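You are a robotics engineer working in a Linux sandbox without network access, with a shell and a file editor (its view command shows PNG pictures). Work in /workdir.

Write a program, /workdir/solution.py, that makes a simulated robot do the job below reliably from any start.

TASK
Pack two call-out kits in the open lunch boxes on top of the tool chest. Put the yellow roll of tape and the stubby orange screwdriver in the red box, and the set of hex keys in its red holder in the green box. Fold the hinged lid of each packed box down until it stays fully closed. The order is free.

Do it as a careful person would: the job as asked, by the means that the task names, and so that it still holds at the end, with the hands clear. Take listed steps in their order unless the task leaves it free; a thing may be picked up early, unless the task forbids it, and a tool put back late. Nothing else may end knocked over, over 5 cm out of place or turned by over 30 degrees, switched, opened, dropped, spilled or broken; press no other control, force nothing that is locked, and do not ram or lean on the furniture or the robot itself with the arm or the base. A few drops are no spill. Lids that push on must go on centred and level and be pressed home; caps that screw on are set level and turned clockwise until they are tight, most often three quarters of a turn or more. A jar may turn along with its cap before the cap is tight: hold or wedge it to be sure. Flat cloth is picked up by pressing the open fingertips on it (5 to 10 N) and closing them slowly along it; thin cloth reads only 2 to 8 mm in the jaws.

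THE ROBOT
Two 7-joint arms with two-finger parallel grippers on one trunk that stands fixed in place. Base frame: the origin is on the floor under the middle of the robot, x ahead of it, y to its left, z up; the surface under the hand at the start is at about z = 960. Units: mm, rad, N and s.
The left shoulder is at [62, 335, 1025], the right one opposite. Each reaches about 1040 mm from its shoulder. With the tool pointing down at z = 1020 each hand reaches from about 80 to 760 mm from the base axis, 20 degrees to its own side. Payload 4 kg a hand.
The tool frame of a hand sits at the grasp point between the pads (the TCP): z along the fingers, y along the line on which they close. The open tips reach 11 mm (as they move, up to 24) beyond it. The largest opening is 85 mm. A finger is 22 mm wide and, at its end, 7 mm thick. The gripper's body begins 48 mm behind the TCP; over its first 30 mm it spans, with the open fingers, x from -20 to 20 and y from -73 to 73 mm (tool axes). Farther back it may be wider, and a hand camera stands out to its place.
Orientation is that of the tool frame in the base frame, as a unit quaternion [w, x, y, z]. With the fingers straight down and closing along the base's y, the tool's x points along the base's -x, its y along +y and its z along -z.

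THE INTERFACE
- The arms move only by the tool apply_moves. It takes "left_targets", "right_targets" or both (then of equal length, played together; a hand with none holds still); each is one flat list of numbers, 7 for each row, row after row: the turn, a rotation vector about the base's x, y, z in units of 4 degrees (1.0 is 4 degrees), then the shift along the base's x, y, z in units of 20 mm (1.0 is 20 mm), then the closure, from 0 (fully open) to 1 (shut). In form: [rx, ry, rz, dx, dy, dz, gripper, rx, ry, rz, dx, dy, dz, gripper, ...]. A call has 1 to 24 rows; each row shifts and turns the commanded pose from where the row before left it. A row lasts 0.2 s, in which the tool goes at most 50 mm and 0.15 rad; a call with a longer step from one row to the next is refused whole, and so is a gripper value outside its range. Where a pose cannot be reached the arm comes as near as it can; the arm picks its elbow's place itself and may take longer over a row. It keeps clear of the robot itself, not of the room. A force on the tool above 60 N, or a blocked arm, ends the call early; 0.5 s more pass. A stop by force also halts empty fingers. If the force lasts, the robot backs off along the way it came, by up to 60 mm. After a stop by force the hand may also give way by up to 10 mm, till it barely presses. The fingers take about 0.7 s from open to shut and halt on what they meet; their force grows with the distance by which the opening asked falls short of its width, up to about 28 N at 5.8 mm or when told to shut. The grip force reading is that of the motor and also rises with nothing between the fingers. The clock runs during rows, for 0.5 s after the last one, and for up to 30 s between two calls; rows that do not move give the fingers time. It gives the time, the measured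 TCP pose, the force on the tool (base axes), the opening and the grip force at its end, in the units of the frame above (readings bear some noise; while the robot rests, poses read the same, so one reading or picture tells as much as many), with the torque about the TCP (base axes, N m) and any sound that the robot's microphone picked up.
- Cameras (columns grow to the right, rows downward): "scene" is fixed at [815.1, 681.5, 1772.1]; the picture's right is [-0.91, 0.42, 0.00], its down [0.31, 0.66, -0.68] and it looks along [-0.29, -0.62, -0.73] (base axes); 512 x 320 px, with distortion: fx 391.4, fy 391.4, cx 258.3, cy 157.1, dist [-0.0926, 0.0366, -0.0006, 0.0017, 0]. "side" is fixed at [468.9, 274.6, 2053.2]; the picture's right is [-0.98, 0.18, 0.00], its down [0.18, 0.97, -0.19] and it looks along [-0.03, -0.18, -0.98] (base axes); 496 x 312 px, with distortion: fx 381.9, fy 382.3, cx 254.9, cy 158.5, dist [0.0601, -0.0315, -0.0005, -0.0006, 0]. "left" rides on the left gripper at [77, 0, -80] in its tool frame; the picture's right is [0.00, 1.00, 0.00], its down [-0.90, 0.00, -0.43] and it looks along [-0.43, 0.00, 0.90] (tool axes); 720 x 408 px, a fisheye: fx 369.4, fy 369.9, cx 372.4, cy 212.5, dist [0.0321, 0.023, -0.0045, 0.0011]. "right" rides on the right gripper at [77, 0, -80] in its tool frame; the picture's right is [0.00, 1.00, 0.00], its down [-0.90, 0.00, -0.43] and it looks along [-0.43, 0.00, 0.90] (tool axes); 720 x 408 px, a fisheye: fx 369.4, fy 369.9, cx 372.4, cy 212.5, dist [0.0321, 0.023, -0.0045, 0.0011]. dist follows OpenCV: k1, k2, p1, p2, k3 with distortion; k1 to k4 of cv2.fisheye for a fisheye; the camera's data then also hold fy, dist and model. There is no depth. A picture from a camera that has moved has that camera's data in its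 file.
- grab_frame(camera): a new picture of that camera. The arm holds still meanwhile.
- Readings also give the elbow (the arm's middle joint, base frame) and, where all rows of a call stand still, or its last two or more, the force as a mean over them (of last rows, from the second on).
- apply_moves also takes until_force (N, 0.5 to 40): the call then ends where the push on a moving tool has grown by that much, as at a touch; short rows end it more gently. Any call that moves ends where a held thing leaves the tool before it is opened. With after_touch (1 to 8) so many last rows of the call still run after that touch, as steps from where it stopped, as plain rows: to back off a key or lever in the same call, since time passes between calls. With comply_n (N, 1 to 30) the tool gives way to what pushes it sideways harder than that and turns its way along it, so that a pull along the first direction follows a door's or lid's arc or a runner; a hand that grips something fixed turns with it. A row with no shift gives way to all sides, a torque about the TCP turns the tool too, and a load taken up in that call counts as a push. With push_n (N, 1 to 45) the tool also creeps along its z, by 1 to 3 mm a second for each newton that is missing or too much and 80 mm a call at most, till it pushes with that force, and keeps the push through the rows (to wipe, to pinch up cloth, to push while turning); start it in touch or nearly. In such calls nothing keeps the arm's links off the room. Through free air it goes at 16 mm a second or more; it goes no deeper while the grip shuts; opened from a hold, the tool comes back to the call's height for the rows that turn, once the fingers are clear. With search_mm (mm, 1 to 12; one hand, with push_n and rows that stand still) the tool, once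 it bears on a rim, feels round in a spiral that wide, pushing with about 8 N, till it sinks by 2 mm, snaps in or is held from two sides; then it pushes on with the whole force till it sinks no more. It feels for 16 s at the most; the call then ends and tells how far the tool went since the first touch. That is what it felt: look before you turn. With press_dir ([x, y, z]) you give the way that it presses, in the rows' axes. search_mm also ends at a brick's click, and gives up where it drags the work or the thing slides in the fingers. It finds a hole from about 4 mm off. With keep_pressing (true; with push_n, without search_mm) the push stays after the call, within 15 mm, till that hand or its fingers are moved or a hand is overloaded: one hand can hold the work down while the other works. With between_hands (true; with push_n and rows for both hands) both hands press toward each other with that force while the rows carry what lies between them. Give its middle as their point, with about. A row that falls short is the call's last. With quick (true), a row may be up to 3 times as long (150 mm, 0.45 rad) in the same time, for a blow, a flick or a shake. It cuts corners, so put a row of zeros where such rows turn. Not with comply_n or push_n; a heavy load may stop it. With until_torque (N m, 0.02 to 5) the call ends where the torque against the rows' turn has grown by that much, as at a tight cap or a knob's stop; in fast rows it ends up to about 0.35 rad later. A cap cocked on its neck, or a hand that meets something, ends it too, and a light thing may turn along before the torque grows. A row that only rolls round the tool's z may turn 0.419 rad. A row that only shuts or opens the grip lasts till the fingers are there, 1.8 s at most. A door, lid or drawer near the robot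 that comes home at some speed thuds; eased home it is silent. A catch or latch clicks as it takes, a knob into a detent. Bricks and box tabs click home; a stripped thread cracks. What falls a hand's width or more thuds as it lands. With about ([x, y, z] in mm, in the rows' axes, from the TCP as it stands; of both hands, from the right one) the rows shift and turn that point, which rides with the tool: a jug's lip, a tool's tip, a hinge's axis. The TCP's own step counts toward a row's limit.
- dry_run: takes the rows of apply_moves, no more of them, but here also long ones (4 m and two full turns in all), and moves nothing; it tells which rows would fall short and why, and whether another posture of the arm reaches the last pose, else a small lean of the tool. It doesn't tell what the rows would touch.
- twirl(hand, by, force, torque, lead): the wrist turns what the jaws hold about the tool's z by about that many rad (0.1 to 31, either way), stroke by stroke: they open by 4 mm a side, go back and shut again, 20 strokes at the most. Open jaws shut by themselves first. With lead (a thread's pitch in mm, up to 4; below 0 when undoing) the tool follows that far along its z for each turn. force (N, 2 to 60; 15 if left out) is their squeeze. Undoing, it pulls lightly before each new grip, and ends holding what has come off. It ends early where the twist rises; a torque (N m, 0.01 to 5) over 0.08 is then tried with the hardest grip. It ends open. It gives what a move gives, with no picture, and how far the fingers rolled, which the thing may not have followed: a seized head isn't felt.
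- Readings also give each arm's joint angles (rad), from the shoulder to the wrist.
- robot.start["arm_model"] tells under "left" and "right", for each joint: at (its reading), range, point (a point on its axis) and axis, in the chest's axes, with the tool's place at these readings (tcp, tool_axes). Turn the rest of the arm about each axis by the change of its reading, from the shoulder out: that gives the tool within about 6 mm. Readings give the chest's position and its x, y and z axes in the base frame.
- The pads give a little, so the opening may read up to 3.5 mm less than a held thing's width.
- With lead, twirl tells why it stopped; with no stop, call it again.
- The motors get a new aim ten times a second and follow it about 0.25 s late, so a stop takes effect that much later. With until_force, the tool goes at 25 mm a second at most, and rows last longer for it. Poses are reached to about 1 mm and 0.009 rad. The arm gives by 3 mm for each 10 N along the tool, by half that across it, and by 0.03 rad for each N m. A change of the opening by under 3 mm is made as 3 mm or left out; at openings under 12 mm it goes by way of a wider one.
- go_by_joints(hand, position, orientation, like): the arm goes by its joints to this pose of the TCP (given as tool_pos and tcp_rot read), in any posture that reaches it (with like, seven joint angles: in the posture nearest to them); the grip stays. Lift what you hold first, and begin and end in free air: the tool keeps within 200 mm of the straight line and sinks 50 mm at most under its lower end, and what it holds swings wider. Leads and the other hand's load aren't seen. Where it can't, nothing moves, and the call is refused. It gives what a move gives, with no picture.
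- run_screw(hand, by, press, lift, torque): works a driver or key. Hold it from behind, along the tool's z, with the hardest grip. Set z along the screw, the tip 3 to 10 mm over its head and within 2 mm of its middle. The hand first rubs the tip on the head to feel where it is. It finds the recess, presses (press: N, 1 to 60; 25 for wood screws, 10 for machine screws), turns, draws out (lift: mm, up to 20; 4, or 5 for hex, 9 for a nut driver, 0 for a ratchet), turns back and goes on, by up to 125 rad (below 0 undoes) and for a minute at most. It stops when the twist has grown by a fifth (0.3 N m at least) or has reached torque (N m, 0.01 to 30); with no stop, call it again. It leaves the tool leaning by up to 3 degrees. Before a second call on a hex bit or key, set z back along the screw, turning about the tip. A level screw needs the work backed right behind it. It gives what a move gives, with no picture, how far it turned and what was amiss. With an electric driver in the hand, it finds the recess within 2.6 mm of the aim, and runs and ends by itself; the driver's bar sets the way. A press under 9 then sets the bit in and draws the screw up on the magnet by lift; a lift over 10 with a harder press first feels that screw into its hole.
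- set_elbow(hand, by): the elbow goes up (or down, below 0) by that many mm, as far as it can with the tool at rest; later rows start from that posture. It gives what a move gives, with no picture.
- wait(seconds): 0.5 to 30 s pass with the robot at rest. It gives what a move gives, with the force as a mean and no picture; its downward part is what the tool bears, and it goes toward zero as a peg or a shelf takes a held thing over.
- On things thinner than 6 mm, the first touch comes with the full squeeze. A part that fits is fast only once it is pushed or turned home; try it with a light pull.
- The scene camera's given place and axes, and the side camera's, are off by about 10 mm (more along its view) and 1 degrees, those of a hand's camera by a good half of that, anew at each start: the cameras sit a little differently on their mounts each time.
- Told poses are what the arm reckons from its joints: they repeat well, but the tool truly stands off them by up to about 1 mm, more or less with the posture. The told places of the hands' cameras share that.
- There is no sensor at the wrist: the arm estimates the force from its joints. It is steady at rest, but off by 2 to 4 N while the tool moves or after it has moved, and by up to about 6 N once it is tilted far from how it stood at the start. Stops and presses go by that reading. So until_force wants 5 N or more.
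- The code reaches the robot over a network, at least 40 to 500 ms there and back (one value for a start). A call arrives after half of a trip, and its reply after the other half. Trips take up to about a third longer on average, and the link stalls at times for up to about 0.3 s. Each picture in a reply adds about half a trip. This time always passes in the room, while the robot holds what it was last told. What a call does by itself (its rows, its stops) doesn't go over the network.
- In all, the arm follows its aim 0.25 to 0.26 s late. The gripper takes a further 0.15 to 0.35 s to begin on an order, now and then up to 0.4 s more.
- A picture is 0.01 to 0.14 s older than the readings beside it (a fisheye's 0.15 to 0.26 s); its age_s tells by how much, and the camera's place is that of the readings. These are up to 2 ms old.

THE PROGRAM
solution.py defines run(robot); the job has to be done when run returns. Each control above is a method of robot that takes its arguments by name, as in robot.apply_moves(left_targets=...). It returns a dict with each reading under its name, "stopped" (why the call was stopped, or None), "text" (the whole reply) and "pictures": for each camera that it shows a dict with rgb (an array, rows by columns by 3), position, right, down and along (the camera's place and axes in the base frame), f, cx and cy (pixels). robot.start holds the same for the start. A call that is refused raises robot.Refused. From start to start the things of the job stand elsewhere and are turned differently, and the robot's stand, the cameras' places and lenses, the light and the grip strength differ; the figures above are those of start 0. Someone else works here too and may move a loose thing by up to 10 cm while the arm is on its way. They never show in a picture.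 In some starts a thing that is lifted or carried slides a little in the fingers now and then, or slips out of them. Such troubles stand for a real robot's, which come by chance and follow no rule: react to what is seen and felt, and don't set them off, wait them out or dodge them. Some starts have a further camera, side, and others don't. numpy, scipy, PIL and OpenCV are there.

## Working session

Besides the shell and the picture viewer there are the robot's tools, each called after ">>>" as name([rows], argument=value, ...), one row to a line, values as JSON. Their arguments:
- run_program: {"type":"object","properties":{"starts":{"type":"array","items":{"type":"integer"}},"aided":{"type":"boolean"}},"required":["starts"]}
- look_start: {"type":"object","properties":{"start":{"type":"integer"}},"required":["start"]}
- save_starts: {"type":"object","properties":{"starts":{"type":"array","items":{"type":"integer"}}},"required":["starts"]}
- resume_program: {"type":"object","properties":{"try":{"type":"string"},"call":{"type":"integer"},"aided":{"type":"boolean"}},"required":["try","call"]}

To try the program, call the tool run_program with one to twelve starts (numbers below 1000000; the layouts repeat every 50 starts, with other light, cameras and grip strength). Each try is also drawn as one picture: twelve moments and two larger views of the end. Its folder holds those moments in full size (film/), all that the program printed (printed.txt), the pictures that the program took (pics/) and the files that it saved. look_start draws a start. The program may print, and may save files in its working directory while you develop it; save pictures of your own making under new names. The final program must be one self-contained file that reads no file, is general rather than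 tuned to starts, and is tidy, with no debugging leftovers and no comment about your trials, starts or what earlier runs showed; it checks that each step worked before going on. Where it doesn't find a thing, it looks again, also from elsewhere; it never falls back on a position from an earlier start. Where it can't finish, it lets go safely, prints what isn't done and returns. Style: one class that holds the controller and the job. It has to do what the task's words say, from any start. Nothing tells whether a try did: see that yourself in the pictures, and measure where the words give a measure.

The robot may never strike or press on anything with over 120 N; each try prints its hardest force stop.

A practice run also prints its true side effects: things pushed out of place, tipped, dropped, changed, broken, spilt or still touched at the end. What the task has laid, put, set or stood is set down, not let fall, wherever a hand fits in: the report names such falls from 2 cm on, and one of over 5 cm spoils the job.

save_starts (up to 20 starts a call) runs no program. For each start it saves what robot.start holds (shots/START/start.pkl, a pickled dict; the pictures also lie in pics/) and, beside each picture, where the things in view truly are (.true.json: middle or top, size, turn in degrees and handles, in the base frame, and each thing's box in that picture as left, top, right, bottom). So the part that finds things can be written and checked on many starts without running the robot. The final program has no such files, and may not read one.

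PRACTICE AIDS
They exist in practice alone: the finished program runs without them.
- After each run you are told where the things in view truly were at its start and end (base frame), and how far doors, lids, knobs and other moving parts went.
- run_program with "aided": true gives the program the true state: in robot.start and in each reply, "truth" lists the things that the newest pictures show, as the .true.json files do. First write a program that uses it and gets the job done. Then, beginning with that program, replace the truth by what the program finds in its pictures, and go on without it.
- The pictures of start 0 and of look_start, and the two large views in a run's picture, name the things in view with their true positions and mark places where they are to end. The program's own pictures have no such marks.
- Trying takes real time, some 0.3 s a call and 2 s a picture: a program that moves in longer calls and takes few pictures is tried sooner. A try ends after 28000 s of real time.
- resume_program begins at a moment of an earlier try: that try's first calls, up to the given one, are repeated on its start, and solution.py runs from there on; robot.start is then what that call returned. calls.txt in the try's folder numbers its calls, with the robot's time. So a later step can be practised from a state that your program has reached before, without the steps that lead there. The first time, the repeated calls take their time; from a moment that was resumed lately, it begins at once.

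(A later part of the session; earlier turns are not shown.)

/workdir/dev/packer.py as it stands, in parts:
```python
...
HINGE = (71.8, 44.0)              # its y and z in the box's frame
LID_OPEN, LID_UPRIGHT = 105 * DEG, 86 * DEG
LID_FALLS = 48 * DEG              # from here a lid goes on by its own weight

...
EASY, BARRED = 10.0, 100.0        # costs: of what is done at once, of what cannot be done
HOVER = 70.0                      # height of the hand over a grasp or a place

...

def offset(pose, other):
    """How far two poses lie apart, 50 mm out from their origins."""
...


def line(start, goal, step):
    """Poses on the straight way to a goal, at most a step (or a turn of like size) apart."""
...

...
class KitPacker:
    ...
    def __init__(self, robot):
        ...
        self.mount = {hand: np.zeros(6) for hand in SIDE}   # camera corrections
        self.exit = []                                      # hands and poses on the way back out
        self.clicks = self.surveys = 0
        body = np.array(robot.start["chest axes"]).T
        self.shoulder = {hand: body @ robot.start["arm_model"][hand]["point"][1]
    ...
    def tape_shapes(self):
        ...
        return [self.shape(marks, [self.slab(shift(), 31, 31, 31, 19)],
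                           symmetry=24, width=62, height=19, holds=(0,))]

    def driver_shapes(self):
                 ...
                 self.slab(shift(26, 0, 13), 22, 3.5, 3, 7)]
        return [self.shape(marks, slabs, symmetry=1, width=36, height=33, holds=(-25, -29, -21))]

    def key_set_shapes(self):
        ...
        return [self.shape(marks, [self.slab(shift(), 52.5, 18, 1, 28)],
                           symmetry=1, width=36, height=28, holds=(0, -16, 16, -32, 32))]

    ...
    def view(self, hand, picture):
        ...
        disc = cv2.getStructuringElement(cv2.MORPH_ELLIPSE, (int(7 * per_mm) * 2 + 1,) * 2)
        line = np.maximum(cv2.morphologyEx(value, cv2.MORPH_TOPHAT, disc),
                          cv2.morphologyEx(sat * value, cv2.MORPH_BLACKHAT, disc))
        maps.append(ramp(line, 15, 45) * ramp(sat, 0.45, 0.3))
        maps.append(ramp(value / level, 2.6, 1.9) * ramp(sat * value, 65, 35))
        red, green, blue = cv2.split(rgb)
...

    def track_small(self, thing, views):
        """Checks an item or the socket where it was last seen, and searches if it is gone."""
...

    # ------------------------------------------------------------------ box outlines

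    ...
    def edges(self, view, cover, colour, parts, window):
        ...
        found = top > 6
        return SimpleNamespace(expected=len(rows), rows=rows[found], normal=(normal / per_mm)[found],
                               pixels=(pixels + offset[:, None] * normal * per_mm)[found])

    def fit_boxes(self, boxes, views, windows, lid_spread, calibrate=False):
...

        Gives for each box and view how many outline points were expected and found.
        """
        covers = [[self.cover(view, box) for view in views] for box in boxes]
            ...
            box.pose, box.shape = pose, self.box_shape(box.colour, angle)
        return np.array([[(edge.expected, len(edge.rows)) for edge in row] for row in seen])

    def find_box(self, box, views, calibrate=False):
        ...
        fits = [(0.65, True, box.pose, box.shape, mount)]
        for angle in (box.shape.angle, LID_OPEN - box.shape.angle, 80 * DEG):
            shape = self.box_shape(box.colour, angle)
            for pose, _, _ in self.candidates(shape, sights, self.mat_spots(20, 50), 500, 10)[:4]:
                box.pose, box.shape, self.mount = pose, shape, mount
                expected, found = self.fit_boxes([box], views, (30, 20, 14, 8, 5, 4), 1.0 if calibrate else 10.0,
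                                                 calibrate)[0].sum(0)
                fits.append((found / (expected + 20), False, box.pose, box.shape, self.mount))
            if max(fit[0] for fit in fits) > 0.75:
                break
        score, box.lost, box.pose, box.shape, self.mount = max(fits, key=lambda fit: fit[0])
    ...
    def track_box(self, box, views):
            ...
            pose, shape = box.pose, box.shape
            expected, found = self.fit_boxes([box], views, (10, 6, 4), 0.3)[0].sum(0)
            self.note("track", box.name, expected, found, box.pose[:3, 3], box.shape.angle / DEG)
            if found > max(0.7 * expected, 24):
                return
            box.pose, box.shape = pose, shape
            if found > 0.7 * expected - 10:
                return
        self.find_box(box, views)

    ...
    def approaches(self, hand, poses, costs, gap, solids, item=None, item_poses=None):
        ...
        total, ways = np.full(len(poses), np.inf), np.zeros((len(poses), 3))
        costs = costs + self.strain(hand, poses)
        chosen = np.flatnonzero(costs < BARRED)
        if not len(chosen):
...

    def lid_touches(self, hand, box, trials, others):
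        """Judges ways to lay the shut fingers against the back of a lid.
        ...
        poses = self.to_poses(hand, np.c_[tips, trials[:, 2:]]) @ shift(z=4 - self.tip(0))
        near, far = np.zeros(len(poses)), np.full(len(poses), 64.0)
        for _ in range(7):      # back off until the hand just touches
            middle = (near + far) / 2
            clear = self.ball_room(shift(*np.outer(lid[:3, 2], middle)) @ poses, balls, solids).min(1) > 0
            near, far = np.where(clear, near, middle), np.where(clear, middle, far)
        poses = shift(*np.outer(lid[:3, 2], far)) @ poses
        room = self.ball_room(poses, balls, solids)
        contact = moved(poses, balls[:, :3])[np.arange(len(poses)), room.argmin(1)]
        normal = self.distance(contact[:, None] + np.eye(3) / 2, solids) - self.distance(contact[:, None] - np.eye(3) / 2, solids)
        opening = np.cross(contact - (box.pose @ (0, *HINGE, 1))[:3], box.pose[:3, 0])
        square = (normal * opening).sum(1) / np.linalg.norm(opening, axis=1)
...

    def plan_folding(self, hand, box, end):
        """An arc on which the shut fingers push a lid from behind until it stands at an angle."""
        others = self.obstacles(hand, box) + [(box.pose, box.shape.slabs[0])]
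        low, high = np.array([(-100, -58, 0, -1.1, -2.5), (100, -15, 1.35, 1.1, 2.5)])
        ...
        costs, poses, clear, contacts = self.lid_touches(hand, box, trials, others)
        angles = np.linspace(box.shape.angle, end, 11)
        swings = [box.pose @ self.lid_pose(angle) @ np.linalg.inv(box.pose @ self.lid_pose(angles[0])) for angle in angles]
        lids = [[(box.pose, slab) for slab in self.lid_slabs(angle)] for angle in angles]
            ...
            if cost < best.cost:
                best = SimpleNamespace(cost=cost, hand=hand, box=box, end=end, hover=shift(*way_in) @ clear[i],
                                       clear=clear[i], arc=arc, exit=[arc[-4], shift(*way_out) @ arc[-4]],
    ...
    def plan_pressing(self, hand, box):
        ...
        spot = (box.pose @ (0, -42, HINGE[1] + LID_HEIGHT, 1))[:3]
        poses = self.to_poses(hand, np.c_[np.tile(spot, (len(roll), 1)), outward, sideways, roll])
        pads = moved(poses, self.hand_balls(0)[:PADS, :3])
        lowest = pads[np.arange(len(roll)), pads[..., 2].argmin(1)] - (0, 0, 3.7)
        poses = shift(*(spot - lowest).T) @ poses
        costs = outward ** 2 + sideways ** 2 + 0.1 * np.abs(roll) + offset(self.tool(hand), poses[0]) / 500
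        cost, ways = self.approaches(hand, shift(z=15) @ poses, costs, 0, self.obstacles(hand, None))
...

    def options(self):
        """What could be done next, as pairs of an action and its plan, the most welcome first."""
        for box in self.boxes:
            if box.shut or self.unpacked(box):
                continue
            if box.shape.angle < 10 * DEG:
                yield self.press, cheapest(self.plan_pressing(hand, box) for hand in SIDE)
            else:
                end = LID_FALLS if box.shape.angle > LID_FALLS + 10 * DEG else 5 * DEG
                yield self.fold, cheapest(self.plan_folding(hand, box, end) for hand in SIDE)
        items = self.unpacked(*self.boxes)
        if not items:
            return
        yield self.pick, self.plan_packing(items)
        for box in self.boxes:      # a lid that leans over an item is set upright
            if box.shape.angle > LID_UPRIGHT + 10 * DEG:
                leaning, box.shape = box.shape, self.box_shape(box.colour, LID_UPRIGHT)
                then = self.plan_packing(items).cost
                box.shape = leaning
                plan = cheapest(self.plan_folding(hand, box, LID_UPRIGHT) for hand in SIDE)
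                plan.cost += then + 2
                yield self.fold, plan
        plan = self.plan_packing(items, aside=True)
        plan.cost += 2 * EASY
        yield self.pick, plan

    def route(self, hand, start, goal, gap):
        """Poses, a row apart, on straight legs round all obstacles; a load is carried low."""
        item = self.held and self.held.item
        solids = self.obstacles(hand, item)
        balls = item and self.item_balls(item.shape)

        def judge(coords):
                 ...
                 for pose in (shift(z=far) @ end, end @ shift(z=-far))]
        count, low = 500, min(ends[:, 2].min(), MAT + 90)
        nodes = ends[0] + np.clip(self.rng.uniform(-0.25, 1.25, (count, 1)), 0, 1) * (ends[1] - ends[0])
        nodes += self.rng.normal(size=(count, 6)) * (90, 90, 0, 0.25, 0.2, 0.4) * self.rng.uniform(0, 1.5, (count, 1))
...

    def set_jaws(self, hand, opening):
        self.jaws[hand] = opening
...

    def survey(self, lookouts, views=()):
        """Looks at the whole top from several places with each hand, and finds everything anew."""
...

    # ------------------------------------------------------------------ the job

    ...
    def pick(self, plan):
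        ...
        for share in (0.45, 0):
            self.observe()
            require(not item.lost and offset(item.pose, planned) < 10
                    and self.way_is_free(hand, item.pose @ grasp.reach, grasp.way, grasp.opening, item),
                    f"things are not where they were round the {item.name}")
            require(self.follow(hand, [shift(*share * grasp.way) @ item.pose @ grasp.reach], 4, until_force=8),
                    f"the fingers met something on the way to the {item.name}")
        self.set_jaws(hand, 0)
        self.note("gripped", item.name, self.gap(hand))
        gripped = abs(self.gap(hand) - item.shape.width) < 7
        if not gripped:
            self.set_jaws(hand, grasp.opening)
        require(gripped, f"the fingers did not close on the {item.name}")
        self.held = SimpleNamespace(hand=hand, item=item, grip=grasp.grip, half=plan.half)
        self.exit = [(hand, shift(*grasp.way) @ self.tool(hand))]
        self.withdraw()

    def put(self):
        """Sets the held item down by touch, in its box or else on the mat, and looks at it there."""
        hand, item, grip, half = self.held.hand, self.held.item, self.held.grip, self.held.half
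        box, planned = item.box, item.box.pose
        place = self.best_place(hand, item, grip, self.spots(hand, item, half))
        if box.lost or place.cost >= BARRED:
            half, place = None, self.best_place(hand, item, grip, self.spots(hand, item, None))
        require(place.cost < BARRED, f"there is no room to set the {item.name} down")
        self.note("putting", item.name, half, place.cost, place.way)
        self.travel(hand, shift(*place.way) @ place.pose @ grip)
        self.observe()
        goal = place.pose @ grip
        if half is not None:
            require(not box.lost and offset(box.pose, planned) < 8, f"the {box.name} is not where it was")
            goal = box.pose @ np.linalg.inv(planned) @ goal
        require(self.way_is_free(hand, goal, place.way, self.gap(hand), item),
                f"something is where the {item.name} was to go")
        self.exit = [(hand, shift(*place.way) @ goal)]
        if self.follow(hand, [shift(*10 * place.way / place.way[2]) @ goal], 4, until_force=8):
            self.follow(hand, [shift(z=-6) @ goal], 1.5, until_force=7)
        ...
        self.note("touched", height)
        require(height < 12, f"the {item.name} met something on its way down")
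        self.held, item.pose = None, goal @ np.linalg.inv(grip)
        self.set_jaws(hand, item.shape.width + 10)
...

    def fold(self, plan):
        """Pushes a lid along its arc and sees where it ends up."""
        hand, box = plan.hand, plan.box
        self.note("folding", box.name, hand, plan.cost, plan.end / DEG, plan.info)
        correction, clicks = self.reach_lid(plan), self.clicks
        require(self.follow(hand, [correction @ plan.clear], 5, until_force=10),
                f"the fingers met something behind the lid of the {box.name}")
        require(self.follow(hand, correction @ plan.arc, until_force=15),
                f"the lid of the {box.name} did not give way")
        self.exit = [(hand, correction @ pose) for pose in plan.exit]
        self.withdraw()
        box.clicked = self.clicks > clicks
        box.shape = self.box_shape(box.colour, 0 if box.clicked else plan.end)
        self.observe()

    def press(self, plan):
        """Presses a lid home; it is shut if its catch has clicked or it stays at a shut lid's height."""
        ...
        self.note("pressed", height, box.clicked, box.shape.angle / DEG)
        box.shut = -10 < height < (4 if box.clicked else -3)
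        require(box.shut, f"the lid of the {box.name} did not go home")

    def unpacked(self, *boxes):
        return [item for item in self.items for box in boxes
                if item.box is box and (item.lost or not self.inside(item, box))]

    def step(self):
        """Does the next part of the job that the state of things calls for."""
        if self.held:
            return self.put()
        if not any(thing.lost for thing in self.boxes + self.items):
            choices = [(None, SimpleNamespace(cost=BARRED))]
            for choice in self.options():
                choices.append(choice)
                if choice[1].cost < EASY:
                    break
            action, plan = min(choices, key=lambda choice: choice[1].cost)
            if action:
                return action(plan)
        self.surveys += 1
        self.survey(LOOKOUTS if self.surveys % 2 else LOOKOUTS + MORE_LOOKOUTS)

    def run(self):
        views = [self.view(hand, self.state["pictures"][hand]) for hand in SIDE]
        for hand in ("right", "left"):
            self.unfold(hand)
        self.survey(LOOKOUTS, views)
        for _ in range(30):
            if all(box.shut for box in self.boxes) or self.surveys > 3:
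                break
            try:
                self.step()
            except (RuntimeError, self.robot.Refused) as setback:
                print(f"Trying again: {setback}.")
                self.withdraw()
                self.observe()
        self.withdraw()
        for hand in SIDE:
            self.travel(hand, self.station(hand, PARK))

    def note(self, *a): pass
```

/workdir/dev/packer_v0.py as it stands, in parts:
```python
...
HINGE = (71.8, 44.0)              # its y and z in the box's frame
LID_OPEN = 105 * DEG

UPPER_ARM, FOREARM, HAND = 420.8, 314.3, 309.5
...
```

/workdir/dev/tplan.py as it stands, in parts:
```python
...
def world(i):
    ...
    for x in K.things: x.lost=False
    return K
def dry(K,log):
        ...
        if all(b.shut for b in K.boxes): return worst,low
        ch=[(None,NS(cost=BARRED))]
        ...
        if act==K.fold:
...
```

```bash
cd /workdir/dev; cp packer.py packer_v1.py; cat > /tmp/e.py <<'E'
import re
s=open('/workdir/dev/packer.py').read()
def rep(a,b,n=1):
    global s
    assert s.count(a)==n,(s.count(a),a)
    s=s.replace(a,b)
def block(first,nxt,new):
    global s
    i=s.index(first); j=s.index(nxt,i) if nxt else len(s)
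    s=s[:i]+new+s[j:]
rep('LID_OPEN, LID_UPRIGHT = 105 * DEG, 86 * DEG\n','LID_OPEN = 105 * DEG\n')
block('def offset(','def line(','''def offset(poses, other):
    """How far poses lie from another one, 50 mm out from their origins."""
    lengths = np.linalg.norm((poses - other)[..., :3, :], axis=-2)
    return lengths[..., 3] + 50 * lengths[..., :3].max(-1)


''')
rep('''        self.clicks = self.surveys = 0
''','''        self.failed = []                                    # poses that a hand did not get to
        self.clicks = self.surveys = 0
''')
rep('''        line = np.maximum(cv2.morphologyEx(value, cv2.MORPH_TOPHAT, disc),
                          cv2.morphologyEx(sat * value, cv2.MORPH_BLACKHAT, disc))
        maps.append(ramp(line, 15, 45) * ramp(sat, 0.45, 0.3))
''','''        bright = ramp(cv2.morphologyEx(value, cv2.MORPH_TOPHAT, disc), 15, 45) * ramp(sat, 0.45, 0.3)
        pale = ramp(cv2.morphologyEx(sat * value, cv2.MORPH_BLACKHAT, disc), 15, 45)
        maps.append(np.maximum(bright, pale))
''')
block('    def track_small(','    # ------------------------------------------------------------------ box outlines','''    def track_small(self, thing, views, measure):
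        """Checks an item or the socket where it was last seen, and searches if it is gone.

        Its pose is measured anew only on request, as a chance view may be a poor one.
        """
        if not thing.lost:
            sights = [(view, self.cover(view, thing)) for view in views]
            pose, score, shown = self.polish(thing.shape, thing.pose, sights)
            self.note("track", thing.name, score, shown, pose[:3, 3], measure)
            if shown < 0.6 or not measure and score > 0.3:
                return
            if score > 0.6:
                thing.pose = pose
                return
        self.find_small(thing, views)

''')
rep('''        return SimpleNamespace(expected=len(rows), rows=rows[found], normal=(normal / per_mm)[found],
''','''        return SimpleNamespace(counts=(len(rows), found.sum(), (inside.max(1) < 0.5).sum()),
                               rows=rows[found], normal=(normal / per_mm)[found],
''')
rep('''        Gives for each box and view how many outline points were expected and found.
''','''        Gives how many outline points were in sight, were found, and were far from any of the colour.
''')
rep('''        return np.array([[(edge.expected, len(edge.rows)) for edge in row] for row in seen])
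''','''        return np.sum([edge.counts for row in seen for edge in row], axis=0)
''')
rep('''                expected, found = self.fit_boxes([box], views, (30, 20, 14, 8, 5, 4), 1.0 if calibrate else 10.0,
                                                 calibrate)[0].sum(0)
''','''                expected, found, _ = self.fit_boxes([box], views, (30, 20, 14, 8, 5, 4),
                                                    1.0 if calibrate else 10.0, calibrate)
''')
rep('''        for angle in (box.shape.angle, LID_OPEN - box.shape.angle, 80 * DEG):
''','''        for angle in sorted((0, 35 * DEG, 70 * DEG, LID_OPEN), key=lambda angle: abs(angle - box.shape.angle)):
''')
rep('''            if max(fit[0] for fit in fits) > 0.75:
''','''            if max(fit[0] for fit in fits) > 0.8:
''')
rep('''            expected, found = self.fit_boxes([box], views, (10, 6, 4), 0.3)[0].sum(0)
            self.note("track", box.name, expected, found, box.pose[:3, 3], box.shape.angle / DEG)
            if found > max(0.7 * expected, 24):
                return
            box.pose, box.shape = pose, shape
            if found > 0.7 * expected - 10:
                return
''','''            expected, found, blank = self.fit_boxes([box], views, (10, 6, 4), 0.3)
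            self.note("track", box.name, expected, found, blank, box.pose[:3, 3], box.shape.angle / DEG)
            if found > max(0.7 * expected, 24):
                return
            box.pose, box.shape = pose, shape
            if blank < 0.15 * expected + 8:
                return
''')
rep('''        costs = costs + self.strain(hand, poses)
        chosen''','''        costs = costs + self.strain(hand, poses) + sum(3 * (offset(poses, pose) < 25) for pose in self.failed)
        chosen''')
rep('''        near, far = np.zeros(len(poses)), np.full(len(poses), 64.0)
        for _ in range(7):      # back off until the hand just touches
            middle = (near + far) / 2
            clear = self.ball_room(shift(*np.outer(lid[:3, 2], middle)) @ poses, balls, solids).min(1) > 0
            near, far = np.where(clear, near, middle), np.where(clear, middle, far)
        poses = shift(*np.outer(lid[:3, 2], far)) @ poses
        room = self.ball_room(poses, balls, solids)
        contact = moved(poses, balls[:, :3])[np.arange(len(poses)), room.argmin(1)]
        normal = self.distance(contact[:, None] + np.eye(3) / 2, solids) - self.distance(contact[:, None] - np.eye(3) / 2, solids)
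''','''        poses, room, contact, normal = self.touching(poses, 64 * lid[:3, 2], solids)
''')
rep('''    def lid_touches(''','''    def touching(self, poses, way, solids):
        """Backs the shut hand out of solids along a way until it just touches them.

        Gives the poses, the room of each ball, the points that touch and the normals there.
        """
        balls, share = self.hand_balls(0), np.ones(len(poses))
        for step in 0.5 ** np.arange(1, 8):
            nearer = shift(*np.outer(way, share - step)) @ poses
            share -= step * (self.ball_room(nearer, balls, solids).min(1) > 0)
        poses = shift(*np.outer(way, share)) @ poses
        room = self.ball_room(poses, balls, solids)
        contact = moved(poses, balls[:, :3])[np.arange(len(poses)), room.argmin(1)]
        ahead, behind = (self.distance(contact[:, None] + step * np.eye(3), solids) for step in (0.5, -0.5))
        return poses, room, contact, ahead - behind

    def fingers_on(self, hand, spot, outward, sideways, roll):
        """Poses in which the lowest point of the shut fingers is at a spot."""
        poses = self.to_poses(hand, np.c_[np.tile(spot, (len(roll), 1)), outward, sideways, roll])
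        pads = moved(poses, self.hand_balls(0)[:PADS, :3])
        lowest = pads[np.arange(len(roll)), pads[..., 2].argmin(1)] - (0, 0, 3.7)
        return shift(*(spot - lowest).T) @ poses

    def plan_stroke(self, hand, item, way):
        """A stroke of the shut fingers that pushes an item along a level way."""
        others, ahead = self.obstacles(hand, item), way / np.linalg.norm(way)
        outward, sideways, roll = np.radians(combos(range(-10, 61, 10), range(-50, 51, 10), range(-135, 136, 15)))
        middle = (item.pose @ (item.shape.holds[0], 0, 5, 1))[:3]
        poses, room, _, normal = self.touching(self.fingers_on(hand, middle, outward, sideways, roll),
                                               -90 * ahead, self.solids([item]))
        costs = (outward ** 2 + sideways ** 2 + 0.1 * np.abs(roll) + 20 * (1 + normal @ ahead) ** 2
                 + risk(room[:, FINGERS:].min(1)) + self.strain(hand, shift(*way) @ poses))
        for share in (0.3, 0.6, 1):
            costs += risk(self.hand_room(hand, shift(*share * way) @ poses, 0, others))
        starts, ends = shift(*-6 * ahead) @ poses, shift(*way - 6 * ahead) @ poses
        costs, ways_in = self.approaches(hand, starts, costs, 0, self.obstacles(hand, None))
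        pushed = [(shift(*way) @ item.pose, slab) for slab in item.shape.slabs]
        costs, ways_out = self.approaches(hand, ends, costs, 0, others + pushed)
        i = costs.argmin()
        return SimpleNamespace(cost=costs[i], hand=hand, item=item, way=way, hover=shift(*ways_in[i]) @ starts[i],
                               start=starts[i], end=shift(*way) @ poses[i], exit=[ends[i], shift(*ways_out[i]) @ ends[i]],
                               info=np.degrees([outward[i], sideways[i], roll[i]]))

    def plan_pushing(self, item):
        """The easiest push that brings a hemmed-in item to where it can be grasped."""
        start, best = item.pose, SimpleNamespace(cost=BARRED)
        balls, solids = self.item_balls(item.shape), self.solids(
            thing for thing in [self.chest] + self.things if thing is not item)
        for heading, length in zip(*combos(np.radians(item.shape.pushes), (20, 45, 70))):
            way = length * (start @ turn(z=heading))[:3, 0]
            room = self.ball_room(shift(*np.outer(way, np.linspace(0, 1, 8))) @ start, balls, solids).min(1)
            if room.min() < min(room[0], 8) - 2:
                continue
            plan = cheapest(self.plan_stroke(hand, item, way) for hand in SIDE)
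            if plan.cost < best.cost:
                item.pose = shift(*way) @ start
                plan.cost += min([grasp.cost for hand in SIDE for grasp in self.grasps(hand, item)] + [BARRED])
                item.pose, best = start, cheapest([best, plan])
        return best

    def lid_touches(''')
rep('''symmetry=24, width=62, height=19, holds=(0,))]''','''symmetry=24, width=62, height=19, holds=(0,), pushes=range(0, 360, 45))]''')
rep('''width=36, height=33, holds=(-25, -29, -21))]''','''width=36, height=33, holds=(-25, -29, -21),
                           pushes=(0, 90, -90))]''')
rep('''                           symmetry=1, width=36, height=28, holds=(0, -16, 16, -32, 32))]''','''                           symmetry=1, width=36, height=28, holds=(0, -16, 16, -32, 32),
                           pushes=(0, 90, 180, -90))]''')
rep('''        poses = self.to_poses(hand, np.c_[np.tile(spot, (len(roll), 1)), outward, sideways, roll])
        pads = moved(poses, self.hand_balls(0)[:PADS, :3])
        lowest = pads[np.arange(len(roll)), pads[..., 2].argmin(1)] - (0, 0, 3.7)
        poses = shift(*(spot - lowest).T) @ poses
        costs = outward''','''        poses = self.fingers_on(hand, spot, outward, sideways, roll)
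        costs = outward''')
rep('''    def plan_folding(self, hand, box, end):
        """An arc on which the shut fingers push a lid from behind until it stands at an angle."""
''','''    def plan_folding(self, hand, box):
        """An arc on which the shut fingers push a lid from behind until it goes on by itself."""
''')
rep('''        angles = np.linspace(box.shape.angle, end, 11)
''','''        angles = np.linspace(box.shape.angle, LID_FALLS if box.shape.angle > LID_FALLS + 10 * DEG else 5 * DEG, 11)
''')
rep('''hand=hand, box=box, end=end, hover''','''hand=hand, box=box, hover''')
block('    def options(self):','    def route(','''    def options(self):
        """What could be done next, as pairs of an action and its plan, the most welcome first."""
        for box in self.boxes:
            if box.shut or box.lost or self.unpacked(box):
                continue
            if box.shape.angle < 10 * DEG:
                yield self.press, cheapest(self.plan_pressing(hand, box) for hand in SIDE)
            else:
                yield self.fold, cheapest(self.plan_folding(hand, box) for hand in SIDE)
        items = [item for item in self.unpacked(*self.boxes)
                 if not item.lost and not item.box.lost and item.box.shape.angle > LID_FALLS]
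        if not items:
            return
        yield self.pick, self.plan_packing(items)
        for item in items:
            plan = self.plan_pushing(item)
            plan.cost += 2
            yield self.push, plan
        plan = self.plan_packing(items, aside=True)
        plan.cost += 2 * EASY
        yield self.pick, plan

    def choose(self):
        """The first easy option, or else the cheapest one; no action if nothing can be done."""
        choices = [(None, SimpleNamespace(cost=BARRED))]
        for choice in self.options():
            choices.append(choice)
            if choice[1].cost < EASY:
                break
        return min(choices, key=lambda choice: choice[1].cost)

''')
rep('''        count, low = 500, min(ends[:, 2].min(), MAT + 90)
''','''        count, low = 500, min(ends[:, 2].min(), MAT + (300 if self.chest.lost else 90))
''')
rep('''    def set_jaws(''','''    def creep(self, hand, waypoints, setback, step=4, force=8):
        """Takes a hand slowly along a way on which it should not meet anything."""
        if not self.follow(hand, waypoints, step, until_force=force):
            self.failed.append(waypoints[-1])
            raise RuntimeError(setback)

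    def set_jaws(''')
block('    def survey(self','    # ------------------------------------------------------------------ the job','''    def survey(self):
        """Looks at the whole top with each hand, from more places if that was not enough before."""
        self.surveys += 1
        views = self.first_views
        for hand in sorted(SIDE, key=lambda hand: -offset(self.tool(hand), self.station(hand, PARK))):
            for spot in LOOKOUTS + MORE_LOOKOUTS * (self.surveys > 1):
                self.travel(hand, self.station(hand, spot))
                views = views + self.snap(hand)
        if any(thing.pose is None for thing in [self.chest] + self.boxes):
            self.find_chest(views)
            require(not self.chest.lost, "the tool chest was not found")
            for box in self.boxes:
                self.find_box(box, views, calibrate=True)
                if abs(box.shape.angle - LID_OPEN) < 8 * DEG:
                    box.shape = self.box_shape(box.colour, LID_OPEN)
            require(not any(box.lost for box in self.boxes), "a lunch box was not found")
            self.fit_boxes(self.boxes, views, (10, 6, 4, 3), 1.0, calibrate=True)
            self.find_chest(views)
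        self.first_views = []
        self.update(views, self.things)

    def observe(self, *watched):
        self.update(self.snap(*SIDE), watched)

    def update(self, views, watched):
        """Checks where all things are and measures the watched ones; what lies in a box moves with it."""
        for box in self.boxes:
            before = box.pose
            contents = [thing for thing in self.items if not thing.lost and self.inside(thing, box)
                        and not (self.held and self.held.item is thing)]
            self.track_box(box, views)
            for thing in contents:
                thing.pose = box.pose @ np.linalg.inv(before) @ thing.pose
        for thing in self.exposed():
            self.track_small(thing, views, any(thing is other for other in watched))
        self.note("observed", views)

''')
rep('''        self.exit = []     ''','''        self.first_views = []
        self.exit = []     ''')
rep('''            self.observe()
            require(not item.lost and offset(item.pose, planned) < 10''','''            self.observe(item)
            require(not item.lost and offset(item.pose, planned) < 10''')
rep('''            require(self.follow(hand, [shift(*share * grasp.way) @ item.pose @ grasp.reach], 4, until_force=8),
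                    f"the fingers met something on the way to the {item.name}")
''','''            self.creep(hand, [shift(*share * grasp.way) @ item.pose @ grasp.reach],
                       f"the fingers met something on the way to the {item.name}")
''')
rep('''        if not gripped:
            self.set_jaws(hand, grasp.opening)
''','''        if not gripped:
            self.failed.append(self.tool(hand))
            self.set_jaws(hand, grasp.opening)
''')
rep('''        if box.lost or place.cost >= BARRED:
''','''        if box.lost and self.held.tries or place.cost >= BARRED or self.held.tries > 2:
''')
rep('''        self.note("putting"''','''        self.held.tries += 1
        self.note("putting"''')
rep('''grip=grasp.grip, half=plan.half)''','''grip=grasp.grip, half=plan.half, tries=0)''')
rep('''        require(height < 12, f"the {item.name} met something on its way down")
''','''        if height > 14:
            self.failed.append(goal)
            raise RuntimeError(f"the {item.name} met something on its way down")
''')
rep('''        self.withdraw()
        self.observe()

    def reach_lid(''','''        self.withdraw()
        self.observe(item)

    def push(self, plan):
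        """Slides an item out into the open with the shut fingers."""
        hand, item, planned = plan.hand, plan.item, plan.item.pose
        self.note("pushing", item.name, hand, plan.cost, plan.way, plan.info)
        self.set_jaws(hand, 0)
        self.travel(hand, plan.hover)
        self.exit = [(hand, plan.hover)]
        self.observe()
        require(not item.lost and offset(item.pose, planned) < 5, f"the {item.name} is not where it was")
        self.creep(hand, [plan.start], f"the fingers met something beside the {item.name}")
        self.exit.insert(0, (hand, plan.start))
        self.creep(hand, [plan.end], f"the {item.name} did not slide", force=12)
        item.pose = shift(*plan.way) @ planned
        self.exit = [(hand, pose) for pose in plan.exit]
        self.withdraw()
        self.observe(item)

    def reach_lid(''')
block('    def fold(self, plan):','    def press(','''    def fold(self, plan):
        """Pushes a lid along its arc; if its catch is not heard, looks where the lid has ended up."""
        hand, box = plan.hand, plan.box
        self.note("folding", box.name, hand, plan.cost, plan.info)
        correction, clicks = self.reach_lid(plan), self.clicks
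        self.creep(hand, [correction @ plan.clear], f"the fingers met something behind the {box.name}", 5, 10)
        self.creep(hand, correction @ plan.arc, f"the lid of the {box.name} did not give way", 42, 15)
        self.exit = [(hand, correction @ pose) for pose in plan.exit]
        self.withdraw()
        box.clicked = self.clicks > clicks
        box.shape, box.lost = self.box_shape(box.colour, 0), not box.clicked
        self.observe()

''')
rep('''        box.shut = -10 < height < (4 if box.clicked else -3)
''','''        box.shut = bool(-10 < height < (4 if box.clicked else -3))
''')
block('    def step(self):',None,'''    def step(self):
        """Does the next part of the job that the state of things calls for; tells if there was one."""
        if self.held:
            self.put()
            return True
        missing = any(thing.lost for thing in self.boxes + self.items)
        action, plan = (None, None) if missing and self.surveys < 2 else self.choose()
        if action:
            self.surveys *= missing
            action(plan)
        elif self.surveys < 2:
            self.survey()
        else:
            return False
        return True

    def attempt(self, action, *arguments):
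        """Runs an action; gives its result, or None after a setback, which it prints."""
        try:
            return action(*arguments)
        except (RuntimeError, self.robot.Refused) as setback:
            print(f"Setback: {setback}.")
            return None

    def let_go(self):
        """Lowers what is still held until it rests on something, and releases it there."""
        if self.held:
            hand, item = self.held.hand, self.held.item
            self.exit = [(hand, self.tool(hand))]
            self.follow(hand, [shift(z=MAT - 6 - item.pose[2, 3]) @ self.tool(hand)], 3, until_force=7)
            self.held, item.lost = None, True
            self.set_jaws(hand, item.shape.width + 10)
            self.withdraw()

    def recover(self):
        self.withdraw()
        if all(box.pose is not None for box in self.boxes):
            self.observe()

    def run(self):
        """Works until both boxes are shut or nothing more can be done, then takes the hands clear."""
        self.first_views = [self.view(hand, self.state["pictures"][hand]) for hand in SIDE]
        for hand in ("right", "left", "right"):
            if offset(self.tool(hand), self.station(hand, PARK)) > 10:
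                self.attempt(self.unfold, hand)
        for _ in range(MOST_STEPS):
            went_on = self.attempt(self.step)
            if went_on is None:
                self.attempt(self.recover)
            elif not went_on or all(box.shut for box in self.boxes):
                break
        self.attempt(self.let_go)
        for hand in SIDE:
            self.attempt(self.travel, hand, self.station(hand, PARK))
        undone = [f"the {item.name} is not in the {item.box.name}" for item in self.unpacked(*self.boxes)]
        undone += [f"the {box.name} is not shut" for box in self.boxes if not box.shut]
        print("Not done: " + "; ".join(undone) + "." if undone else "Both kits are packed and shut.")

    def note(self, *a): pass


def run(robot):
    KitPacker(robot).run()
''')
rep('''HOVER = 70.0 ''','''MOST_STEPS = 36
HOVER = 70.0 ''')
rep('''                if item.box is box and (item.lost or not self.inside(item, box))]''','''                if item.box is box and (item.lost or box.pose is None or not self.inside(item, box))]''')
open('/workdir/dev/packer.py','w').write(s)
E
python3 /tmp/e.py && python3 - <<'E'
s=open('/workdir/dev/tplan.py').read()
a=s.index("        ch=[(None"); b=s.index("        if not act")
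s=s[:a]+"        act,p=K.choose(); dt=f'{time.time()-t0:.1f}s'\n"+s[b:]
s=s.replace("round(p.end/DEG),","").replace("K.box_shape(p.box.colour,p.end*(p.end>1))","K.box_shape(p.box.colour,0)")
s=s.replace("        elif act==K.press:","        elif act==K.push:\n            log('  push',p.item.name,p.hand,round(p.cost,1),p.way,p.info,dt,go(p.hand,p.hover,0)); p.item.pose=shift(*p.way)@p.item.pose; cur[p.hand]=p.exit[-1]\n        elif act==K.press:")
s=s.replace("for x in K.things: x.lost=False","for x in K.things+[K.chest]: x.lost=False")
open('/workdir/dev/tplan.py','w').write(s)
s=open('/workdir/dev/wrap.py').read()
s=s.replace("        try: super().step()","        try: return super().step()")
open('/workdir/dev/wrap.py','w').write(s)
E
cat tperc.py; export OMP_NUM_THREADS=1; python3 tplan.py 7 > /tmp/o1 2>&1 & python3 tplan.py 1 4 5 26 12 8 > /tmp/o2 2>&1; wait; cat /tmp/o1 /tmp/o2 | cut -c1-220
```

```text
import sys,glob,pickle,time,numpy as np,cv2
from types import SimpleNamespace as NS
from packer import *
np.set_printoptions(precision=1,suppress=True,linewidth=200)
NAMES={'tape':'insulating tape','screwdriver':'stubby screwdriver','hex key set':'hex key set','socket':'wheel socket'}
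def err(t,truth):
    if t.pose is None: return 'LOST'
    if 'box' in t.name:
        T=sorted([x for x in truth if x['name']=='lunch box'],key=lambda x:-x['centre'][1]); T=T[t.name!='red box']
    else:
        T=[x for x in truth if x['name']==NAMES[t.name]]
        if not T: return '?'
        T=T[0]
    yaw=np.degrees(np.arctan2(t.pose[1,0],t.pose[0,0]))
    return np.r_[t.pose[:2,3]-T['centre'][:2],((yaw-T['yaw']+180)%360-180)*(t.shape.symmetry<24)]
def load(f):
    D=pickle.load(open(f,'rb')); K=KitPacker(NS(start=D['start']))
    V=[K.view(h,D['start']['pictures'][h]) for h in SIDE]
    for s in D['shots']: K.state=s['read']; V.append(K.view(s['cam'],s['pic']))
    return K,V,D
if __name__=='__main__':
  for f in sorted(glob.glob('../runs/00[78]*/survey.pkl'))[int(sys.argv[1]):int(sys.argv[2])]:
    t0=time.time(); K,V,D=load(f); T=D['truth']; sc={}
    K.note=lambda *a: sc.__setitem__(a[1],np.round(a[2:4],2).tolist()) if a[0]=='search' else 0
    K.survey((),V); print(f[8:19],*[f'{t.name[:4]} {sc[t.name][0]} {err(t,T)}' for t in K.things],round(time.time()-t0))
== 7
  pack screwd left -1 0.2+0.6 [  0. -21.   0.] 68 [-46. -10.] 70 70 3.2s [2L 22r c34 z1307 s0] [4L 30r c17 z1206 s0]
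  pack tape left 0 2.6+2.9 [-30.   0.   0.] 80 [44.  0.] 70 70 1.3s [4L 38r c13 z1258 s0] [3L 52r c17 z1060 s1]
  fold red box left 0.9 [ -3.2 -45.4  11.6  26.6  27.6   0.3   0.6   0.   42.9] 0.7s [3L 26r c48 z1251 s0]
  press red box left 0.9 0.0s [1L 9r c85 z1205 s0]
  push hex key set left 8.8 [69.8  4.9  0. ] [  30.  -20. -120.] 7.0s [1L 20r c24 z1140 s0]
  pack hex ke right 0 2.9+0.1 [ 28.   0. -18.] 68 [0. 0.] 70 70 0.5s [3L 24r c18 z1304 s2] [4L 27r c18 z1148 s2]
  fold green box right 0.9 [ -3.2 -45.3  10.4 -21.2 -51.4   0.3   0.6   0.   44.8] 0.7s [3L 19r c26 z1265 s0]
  press green box right 0.7 0.0s [1L 10r c85 z1206 s0]
  worst 8.8 room 13
== 1
  pack screwd left 1 0.2+0.6 [  0. -21.   0.] 68 [46. 10.] 70 70 4.2s [2L 26r c55 z1307 s0] [2L 22r c24 z1073 s0]
  pack tape left 0 0.5+0.7 [20.  0.  0.] 85.0 [-44.  10.] 70 70 1.9s [2L 17r c35 z1151 s0] [3L 30r c26 z1071 s0]
  fold red box left 1.0 [ 12.9 -45.9  16.8  29.8  34.7   0.4   0.6   0.   45.6] 0.9s [3L 20r c41 z1232 s0]
  press red box left 1.0 0.0s [1L 9r c85 z1205 s0]
  pack hex ke left 0 3.1+0.7 [44. 16.  0.] 68 [11.  0.] 70 70 0.9s [2L 23r c17 z1143 s0] [4L 35r c19 z1239 s0]
  fold green box right 0.9 [ -0.5 -42.1   8.6 -23.7   9.8   0.3   0.5   0.   41. ] 0.8s [1L 15r c44 z1305 s0]
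  press green box right 0.8 0.0s [1L 7r c85 z1201 s0]
  worst 3.8 room 17
== 4
  pack hex ke right 0 0.6+0.3 [20.  0.  0.] 68 [ 0. -0.] 70 70 2.8s [1L 12r c47 z1298 s0] [2L 23r c24 z1063 s0]
  fold green box left 1.1 [ -6.3 -47.5  37.6 -26.7 -49.6   0.5   0.5   0.   43.3] 0.8s [1L 18r c48 z1306 s0]
  press green box right 1.1 0.0s [1L 11r c85 z1301 s0]
  pack tape left -1 0.4+0.7 [-10.   0.   0.] 85.0 [-46.  10.] 70 70 2.7s [1L 19r c41 z1303 s0] [1L 16r c28 z1057 s0]
  pack screwd right 0 0.5+1.2 [ 20. -21.   0.] 68 [44. 10.] 70 70 1.0s [1L 16r c42 z1301 s0] [1L 13r c28 z1061 s0]
  fold red box left 0.9 [ -4.  -44.4   9.7 -27.7 -78.1   0.3   0.5   0.   49.6] 0.8s [1L 15r c49 z1305 s0]
  press red box left 0.7 0.0s [1L 14r c85 z1206 s0]
  worst 1.7 room 24
== 5
  pack hex ke right 0 0.1+0.3 [0. 0. 0.] 68 [-11.  -0.] 70 70 2.8s [1L 17r c51 z1302 s0] [2L 20r c24 z1075 s0]
  fold green box left 1.2 [-13.9 -43.4  38.6 -31.4 -60.    0.6   0.6   0.   39.7] 0.8s [1L 18r c50 z1305 s0]
  press green box right 1.1 0.0s [1L 11r c85 z1301 s0]
  pack screwd left -1 2.5+0.6 [  0. -25. -18.] 68 [-46. -10.] 70 70 2.3s [2L 22r c47 z1307 s0] [3L 24r c25 z1068 s0]
  pack tape left 0 2.4+0.8 [20.  0.  0.] 85.0 [ 44. -10.] 70 70 0.8s [3L 24r c27 z1241 s0] [4L 41r c16 z1068 s0]
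  fold red box left 0.9 [ -0.6 -47.4  12.1   7.   16.7   0.3   0.6   0.   42.9] 0.8s [3L 20r c16 z1269 s0]
  press red box left 0.9 0.0s [1L 6r c85 z1205 s0]
  worst 3.2 room 16
== 26
  pack hex ke right 0 0.4+0.3 [20.  0.  0.] 68 [0. 0.] 70 70 2.8s [1L 14r c56 z1300 s0] [3L 24r c24 z1084 s0]
  fold green box left 1.1 [ -4.1 -45.2  27.3 -29.9  26.    0.3   0.6   0.2  51.5] 0.8s [1L 12r c54 z1304 s0]
  press green box left 1.4 0.0s [1L 9r c85 z1187 s0]
  pack tape left 1 1.0+0.7 [20.  0.  0.] 85.0 [46. 10.] 70 70 1.9s [1L 19r c50 z1140 s0] [2L 23r c31 z1062 s0]
  pack screwd left 0 2.7+0.6 [ 20. -21.  -9.] 68 [-44.   0.] 70 70 0.9s [2L 19r c44 z1112 s0] [2L 24r c25 z1065 s0]
  fold red box left 1.6 [-41.  -53.2  27.  -33.8 -16.4   0.9   0.6   0.   34.5] 0.6s [2L 16r c35 z1252 s0]
  press red box left 0.9 0.0s [1L 8r c85 z1208 s0]
  worst 3.3 room 24
== 12
  pack screwd left 1 0.2+1.0 [-10. -25.   0.] 68 [ 46. -10.] 70 70 3.3s [2L 20r c29 z1301 s0] [4L 40r c31 z1082 s0]
  pack tape left 0 0.5+0.8 [20.  0.  0.] 85.0 [-44. -10.] 70 70 1.7s [2L 28r c35 z1094 s0] [2L 24r c16 z1082 s0]
  fold red box left 0.9 [  2.9 -45.2  17.7  29.5  57.9   0.3   0.6   0.   48.6] 1.0s [4L 27r c16 z1232 s0]
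  press red box left 1.0 0.0s [1L 11r c85 z1205 s0]
  pack hex ke right 0 2.5+0.4 [-30.   0.  -9.] 68 [11.  0.] 70 70 1.0s [2L 31r c49 z1309 s1] [3L 58r c28 z1075 s1]
  fold green box right 0.8 [ -7.  -47.6  16.4  15.3   4.6   0.3   0.5   0.   48.5] 0.8s [3L 27r c28 z1281 s0]
  press green box right 1.0 0.0s [1L 6r c84 z1204 s0]
  worst 2.9 room 16
== 8
  pack hex ke right 0 0.2+0.4 [10.  0.  0.] 68 [-11.   0.] 70 70 2.5s [1L 12r c56 z1298 s0] [2L 14r c24 z1073 s0]
  fold green box left 1.2 [ -4.8 -45.3  35.  -12.5 -70.9   0.4   0.6   0.1  44.8] 0.8s [1L 19r c47 z1306 s0]
  press green box left 1.4 0.0s [1L 12r c69 z1191 s0]
  pack screwd left 1 0.5+0.6 [ 20. -25.   0.] 68 [ 46. -10.] 70 70 2.0s [2L 13r c49 z1124 s0] [4L 47r c19 z1118 s0]
  pack tape left 0 0.4+0.7 [10.  0.  0.] 85.0 [-44. -10.] 70 70 0.8s [3L 28r c31 z1280 s0] [4L 30r c14 z1057 s0]
  fold red box left 0.9 [  0.  -41.5  15.   24.5  81.2   0.3   0.6   0.   44.9] 1.1s [3L 25r c30 z1280 s0]
  press red box left 1.0 0.0s [1L 13r c85 z1203 s0]
  worst 1.4 room 14
```

```bash
cd /workdir/dev; export OMP_NUM_THREADS=1; cat > t6.py <<'E'
from tplan import *
K=world(7); K.boxes[0].shape=K.box_shape(RED,0); K.items[0].pose=K.items[1].pose=None; it=K.items[2]; start=it.pose
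for hd in (0,90,180,-90):
  for L in (20,45,70):
    way=L*(start@turn(z=hd*DEG))[:3,0]; it.pose=start
    P=[K.plan_stroke(h,it,way) for h in SIDE]; it.pose=shift(*way)@start
    print(hd,L,[(round(p.cost,1),p.info.tolist()) for p in P],round(min([g.cost for h in SIDE for g in K.grasps(h,it)]+[99]),1))
E
python3 t6.py; sed -i 's/K.survey((),V)/K.first_views=V; K.travel=lambda *a:0; K.snap=lambda *a:[]; K.survey()/' tperc.py; python3 tperc.py 0 6 > /tmp/o1 2>&1 & python3 tperc.py 6 12 > /tmp/o2 2>&1; wait; cat /tmp/o1 /tmp/o2
```

```text
0 20 [(np.float64(3.8), [20.0, -29.999999999999996, -59.99999999999999]), (np.float64(3.9), [20.0, -29.999999999999996, -29.999999999999996])] 7.4
0 45 [(np.float64(3.9), [29.999999999999996, -20.0, -119.99999999999999]), (np.float64(4.0), [20.0, -29.999999999999996, -29.999999999999996])] 4.3
0 70 [(np.float64(3.9), [29.999999999999996, -20.0, -119.99999999999999]), (np.float64(4.0), [20.0, -29.999999999999996, -29.999999999999996])] 2.9
90 20 [(np.float64(inf), [-10.0, -50.0, -135.0]), (np.float64(inf), [-10.0, -50.0, -135.0])] 3.0
90 45 [(np.float64(inf), [-10.0, -50.0, -135.0]), (np.float64(inf), [-10.0, -50.0, -135.0])] 1.4
90 70 [(np.float64(inf), [-10.0, -50.0, -135.0]), (np.float64(inf), [-10.0, -50.0, -135.0])] 0.4
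180 20 [(np.float64(4.5), [40.0, -10.0, -45.0]), (np.float64(6.6), [20.0, -40.0, 14.999999999999998])] 10.2
180 45 [(np.float64(4.6), [40.0, -10.0, -45.0]), (np.float64(6.4), [20.0, -40.0, 14.999999999999998])] 7.5
180 70 [(np.float64(4.6), [40.0, -10.0, -45.0]), (np.float64(6.4), [20.0, -40.0, 14.999999999999998])] 5.9
-90 20 [(np.float64(3.6), [29.999999999999996, -10.0, 0.0]), (np.float64(3.9), [20.0, -29.999999999999996, -90.0])] 99
-90 45 [(np.float64(3.8), [29.999999999999996, -29.999999999999996, 14.999999999999998]), (np.float64(4.2), [20.0, -40.0, -45.0])] 99
-90 70 [(np.float64(4.4), [29.999999999999996, -40.0, 29.999999999999996]), (np.float64(6.2), [20.0, -50.0, -45.0])] 99
007_start0/ red  0.93 [ 0.6 -0.4  0.1] gree 0.96 [0.5 0.4 0.3] tape 0.98 [1.  0.5 0. ] scre 0.88 [-0.5  0.5 -0.5] hex  0.71 [-0.1  1.1 -0.6] sock 0.91 [0.8 1.3 0. ] 9
007_start7/ red  0.93 [-1.2  0.2 -0.1] gree 0.87 [-0.2  1.4 -0.3] tape 0.98 [-0.5  0.4  0. ] scre 0.91 [-0.3  0.2 -2. ] hex  0.79 [-2.3  1.2  0.1] sock 0.92 [-0.7  1.8  0. ] 9
007_start8/ red  0.9 [-1.6  0.   0.2] gree 0.94 [ 0.9 -0.5 -0.3] tape 0.95 [-1.4 -0.3 -0. ] scre 0.86 [-1.7  0.4 -1.4] hex  0.68 [-0.2 -1.2  0.8] sock 0.93 [ 0.2 -0.1  0. ] 9
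008_start52 red  0.9 [ 0.3 -0.1  0.1] gree 0.96 [ 0.7  0.3 -0.3] tape 0.93 [ 1.  0. -0.] scre 0.94 [ 0.6  0.9 -1.6] hex  0.86 [0.3 1.5 0.3] sock 0.93 [1.5 1.  0. ] 7
008_start53 red  0.93 [-0.9  0.6  0.1] gree 0.96 [-0.4  0.1 -0.3] tape 0.9 [ 0.6  0.6 -0. ] scre 0.92 [-1.  -0.1 -1.6] hex  0.81 [-0.8  1.  -0.3] sock 0.8 [0.5 0.8 0. ] 7
008_start55 red  0.93 [-1.1 -0.9  0. ] gree 0.97 [ 0.6 -0.5  0. ] tape 0.9 [-0.8 -1.7  0. ] scre 0.92 [ 0.6 -0.   0.1] hex  0.86 [-0.5 -0.5  0.8] sock 0.93 [-0.4 -0.5  0. ] 6
008_start59 red  0.91 [ 0.4 -0.9 -0.1] gree 0.9 [ 0.2  0.3 -0.2] tape 0.97 [ 1.7 -0.3 -0. ] scre 0.9 [-1.3 -0.1  1.2] hex  0.89 [ 1.1  0.6 -0. ] sock 0.96 [0.6 0.4 0. ] 8
008_start72 red  0.93 [-0.5  0.2 -0.1] gree 0.94 [0.5 0.6 0.1] tape 0.95 [-0.1  0.6 -0. ] scre 0.88 [0.2 1.6 1.4] hex  0.78 [-1.1  0.7 -0.1] sock 0.92 [-0.4  1.3  0. ] 8
008_start73 red  0.95 [-0.  -0.6  0.6] gree 0.96 [ 1.3 -1.   0.1] tape 0.97 [ 1.6 -1.4  0. ] scre 0.93 [ 3.3 -0.9 -1.3] hex  0.86 [ 0.6 -1.3  0.8] sock 0.92 [2.  0.4 0. ] 8
008_start76 red  0.85 [-1.5  0.6  0.2] gree 0.97 [-0.1  0.1  0.2] tape 0.75 [-1.5 -0.4  0. ] scre 0.89 [-0.7  1.9  0.7] hex  0.83 [ 0.7 -0.2  0.7] sock 0.78 [1.  1.9 0. ] 8
008_start81 red  0.89 [-0.5 -1.6 -0.1] gree 0.96 [-1.  -0.6 -0.2] tape 0.82 [-0.8 -0.5  0. ] scre 0.87 [ 1.6 -1.2  1.8] hex  0.89 [-1.6 -0.3 -0. ] sock 0.9 [-0.5 -0.4  0. ] 7
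```

```bash
cd /workdir/dev; export OMP_NUM_THREADS=1; cat > t6.py <<'E'
from tplan import *
K=world(7); K.boxes[0].shape=K.box_shape(RED,0); K.items[0].pose=K.items[1].pose=None; item=K.items[2]; self=K
way=45*(item.pose@turn(z=90*DEG))[:3,0]
for hand in SIDE:
    others, ahead = self.obstacles(hand, item), way / np.linalg.norm(way)
    outward, sideways, roll = np.radians(combos(range(-10, 61, 10), range(-50, 51, 10), range(-135, 136, 15)))
    middle = (item.pose @ (item.shape.holds[0], 0, 5, 1))[:3]
    poses, room, _, normal = self.touching(self.fingers_on(hand, middle, outward, sideways, roll),-90 * ahead, self.solids([item]))
    C=np.c_[np.degrees([outward,sideways,roll]).T,20 * (1 + normal @ ahead) ** 2,room[:, FINGERS:].min(1),self.strain(hand, poses),self.hand_room(hand,shift(*-6*ahead)@poses,0,others),self.hand_room(hand,poses,0,others),self.hand_room(hand,shift(*way)@poses,0,others),poses[:,:3,3]-middle]
    print(C[np.argsort(C[:,3]+risk(C[:,4])+C[:,5]+risk(C[:,6])+risk(C[:,8]))[:6]])
E
python3 t6.py
```

```text
[[  30.   -30.    30.     0.3   25.8    0.    -2.7    0.    22.5   -0.2  -35.6   24.3]
 [  20.   -30.    30.     1.6   30.     1.8   -3.7    2.1   28.6    2.7  -34.    25.1]
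 [  30.   -30.  -135.     0.5   28.5    0.    -5.     0.7   12.7   -2.3  -34.8   23.8]
 [  20.   -30.  -135.     2.9   32.4    1.7   -3.9    0.2   28.4    0.5  -32.4   24.9]
 [  20.   -20.    30.     0.    38.     1.1   -4.9   -0.1   11.5    0.1  -28.8   25.5]
 [  20.   -30.  -120.     3.3   33.6    2.    -6.4   -1.6   27.3    5.8  -32.1   24.7]]
[[   0.   -40.    75.     0.7   28.2    1.    -6.8   -1.    21.    -1.1  -35.6   24.6]
 [   0.   -40.  -105.     0.7   28.2    1.    -6.8   -1.1   20.5   -1.1  -35.6   24.6]
 [   0.   -40.   -75.     0.8   28.2    1.4   -9.5   -3.7   20.5    1.8  -32.3   24.6]
 [   0.   -30.    90.     0.    38.7    2.    -9.    -9.5    0.6    4.4  -28.2   25.1]
 [   0.   -30.     0.     1.7   27.8    1.8   -9.9   -8.9   21.9    7.4  -33.5   23.2]
 [   0.   -50.   -75.     1.4   17.5    0.5  -10.5   -4.8   -2.2    2.1  -51.5   23.1]]
```

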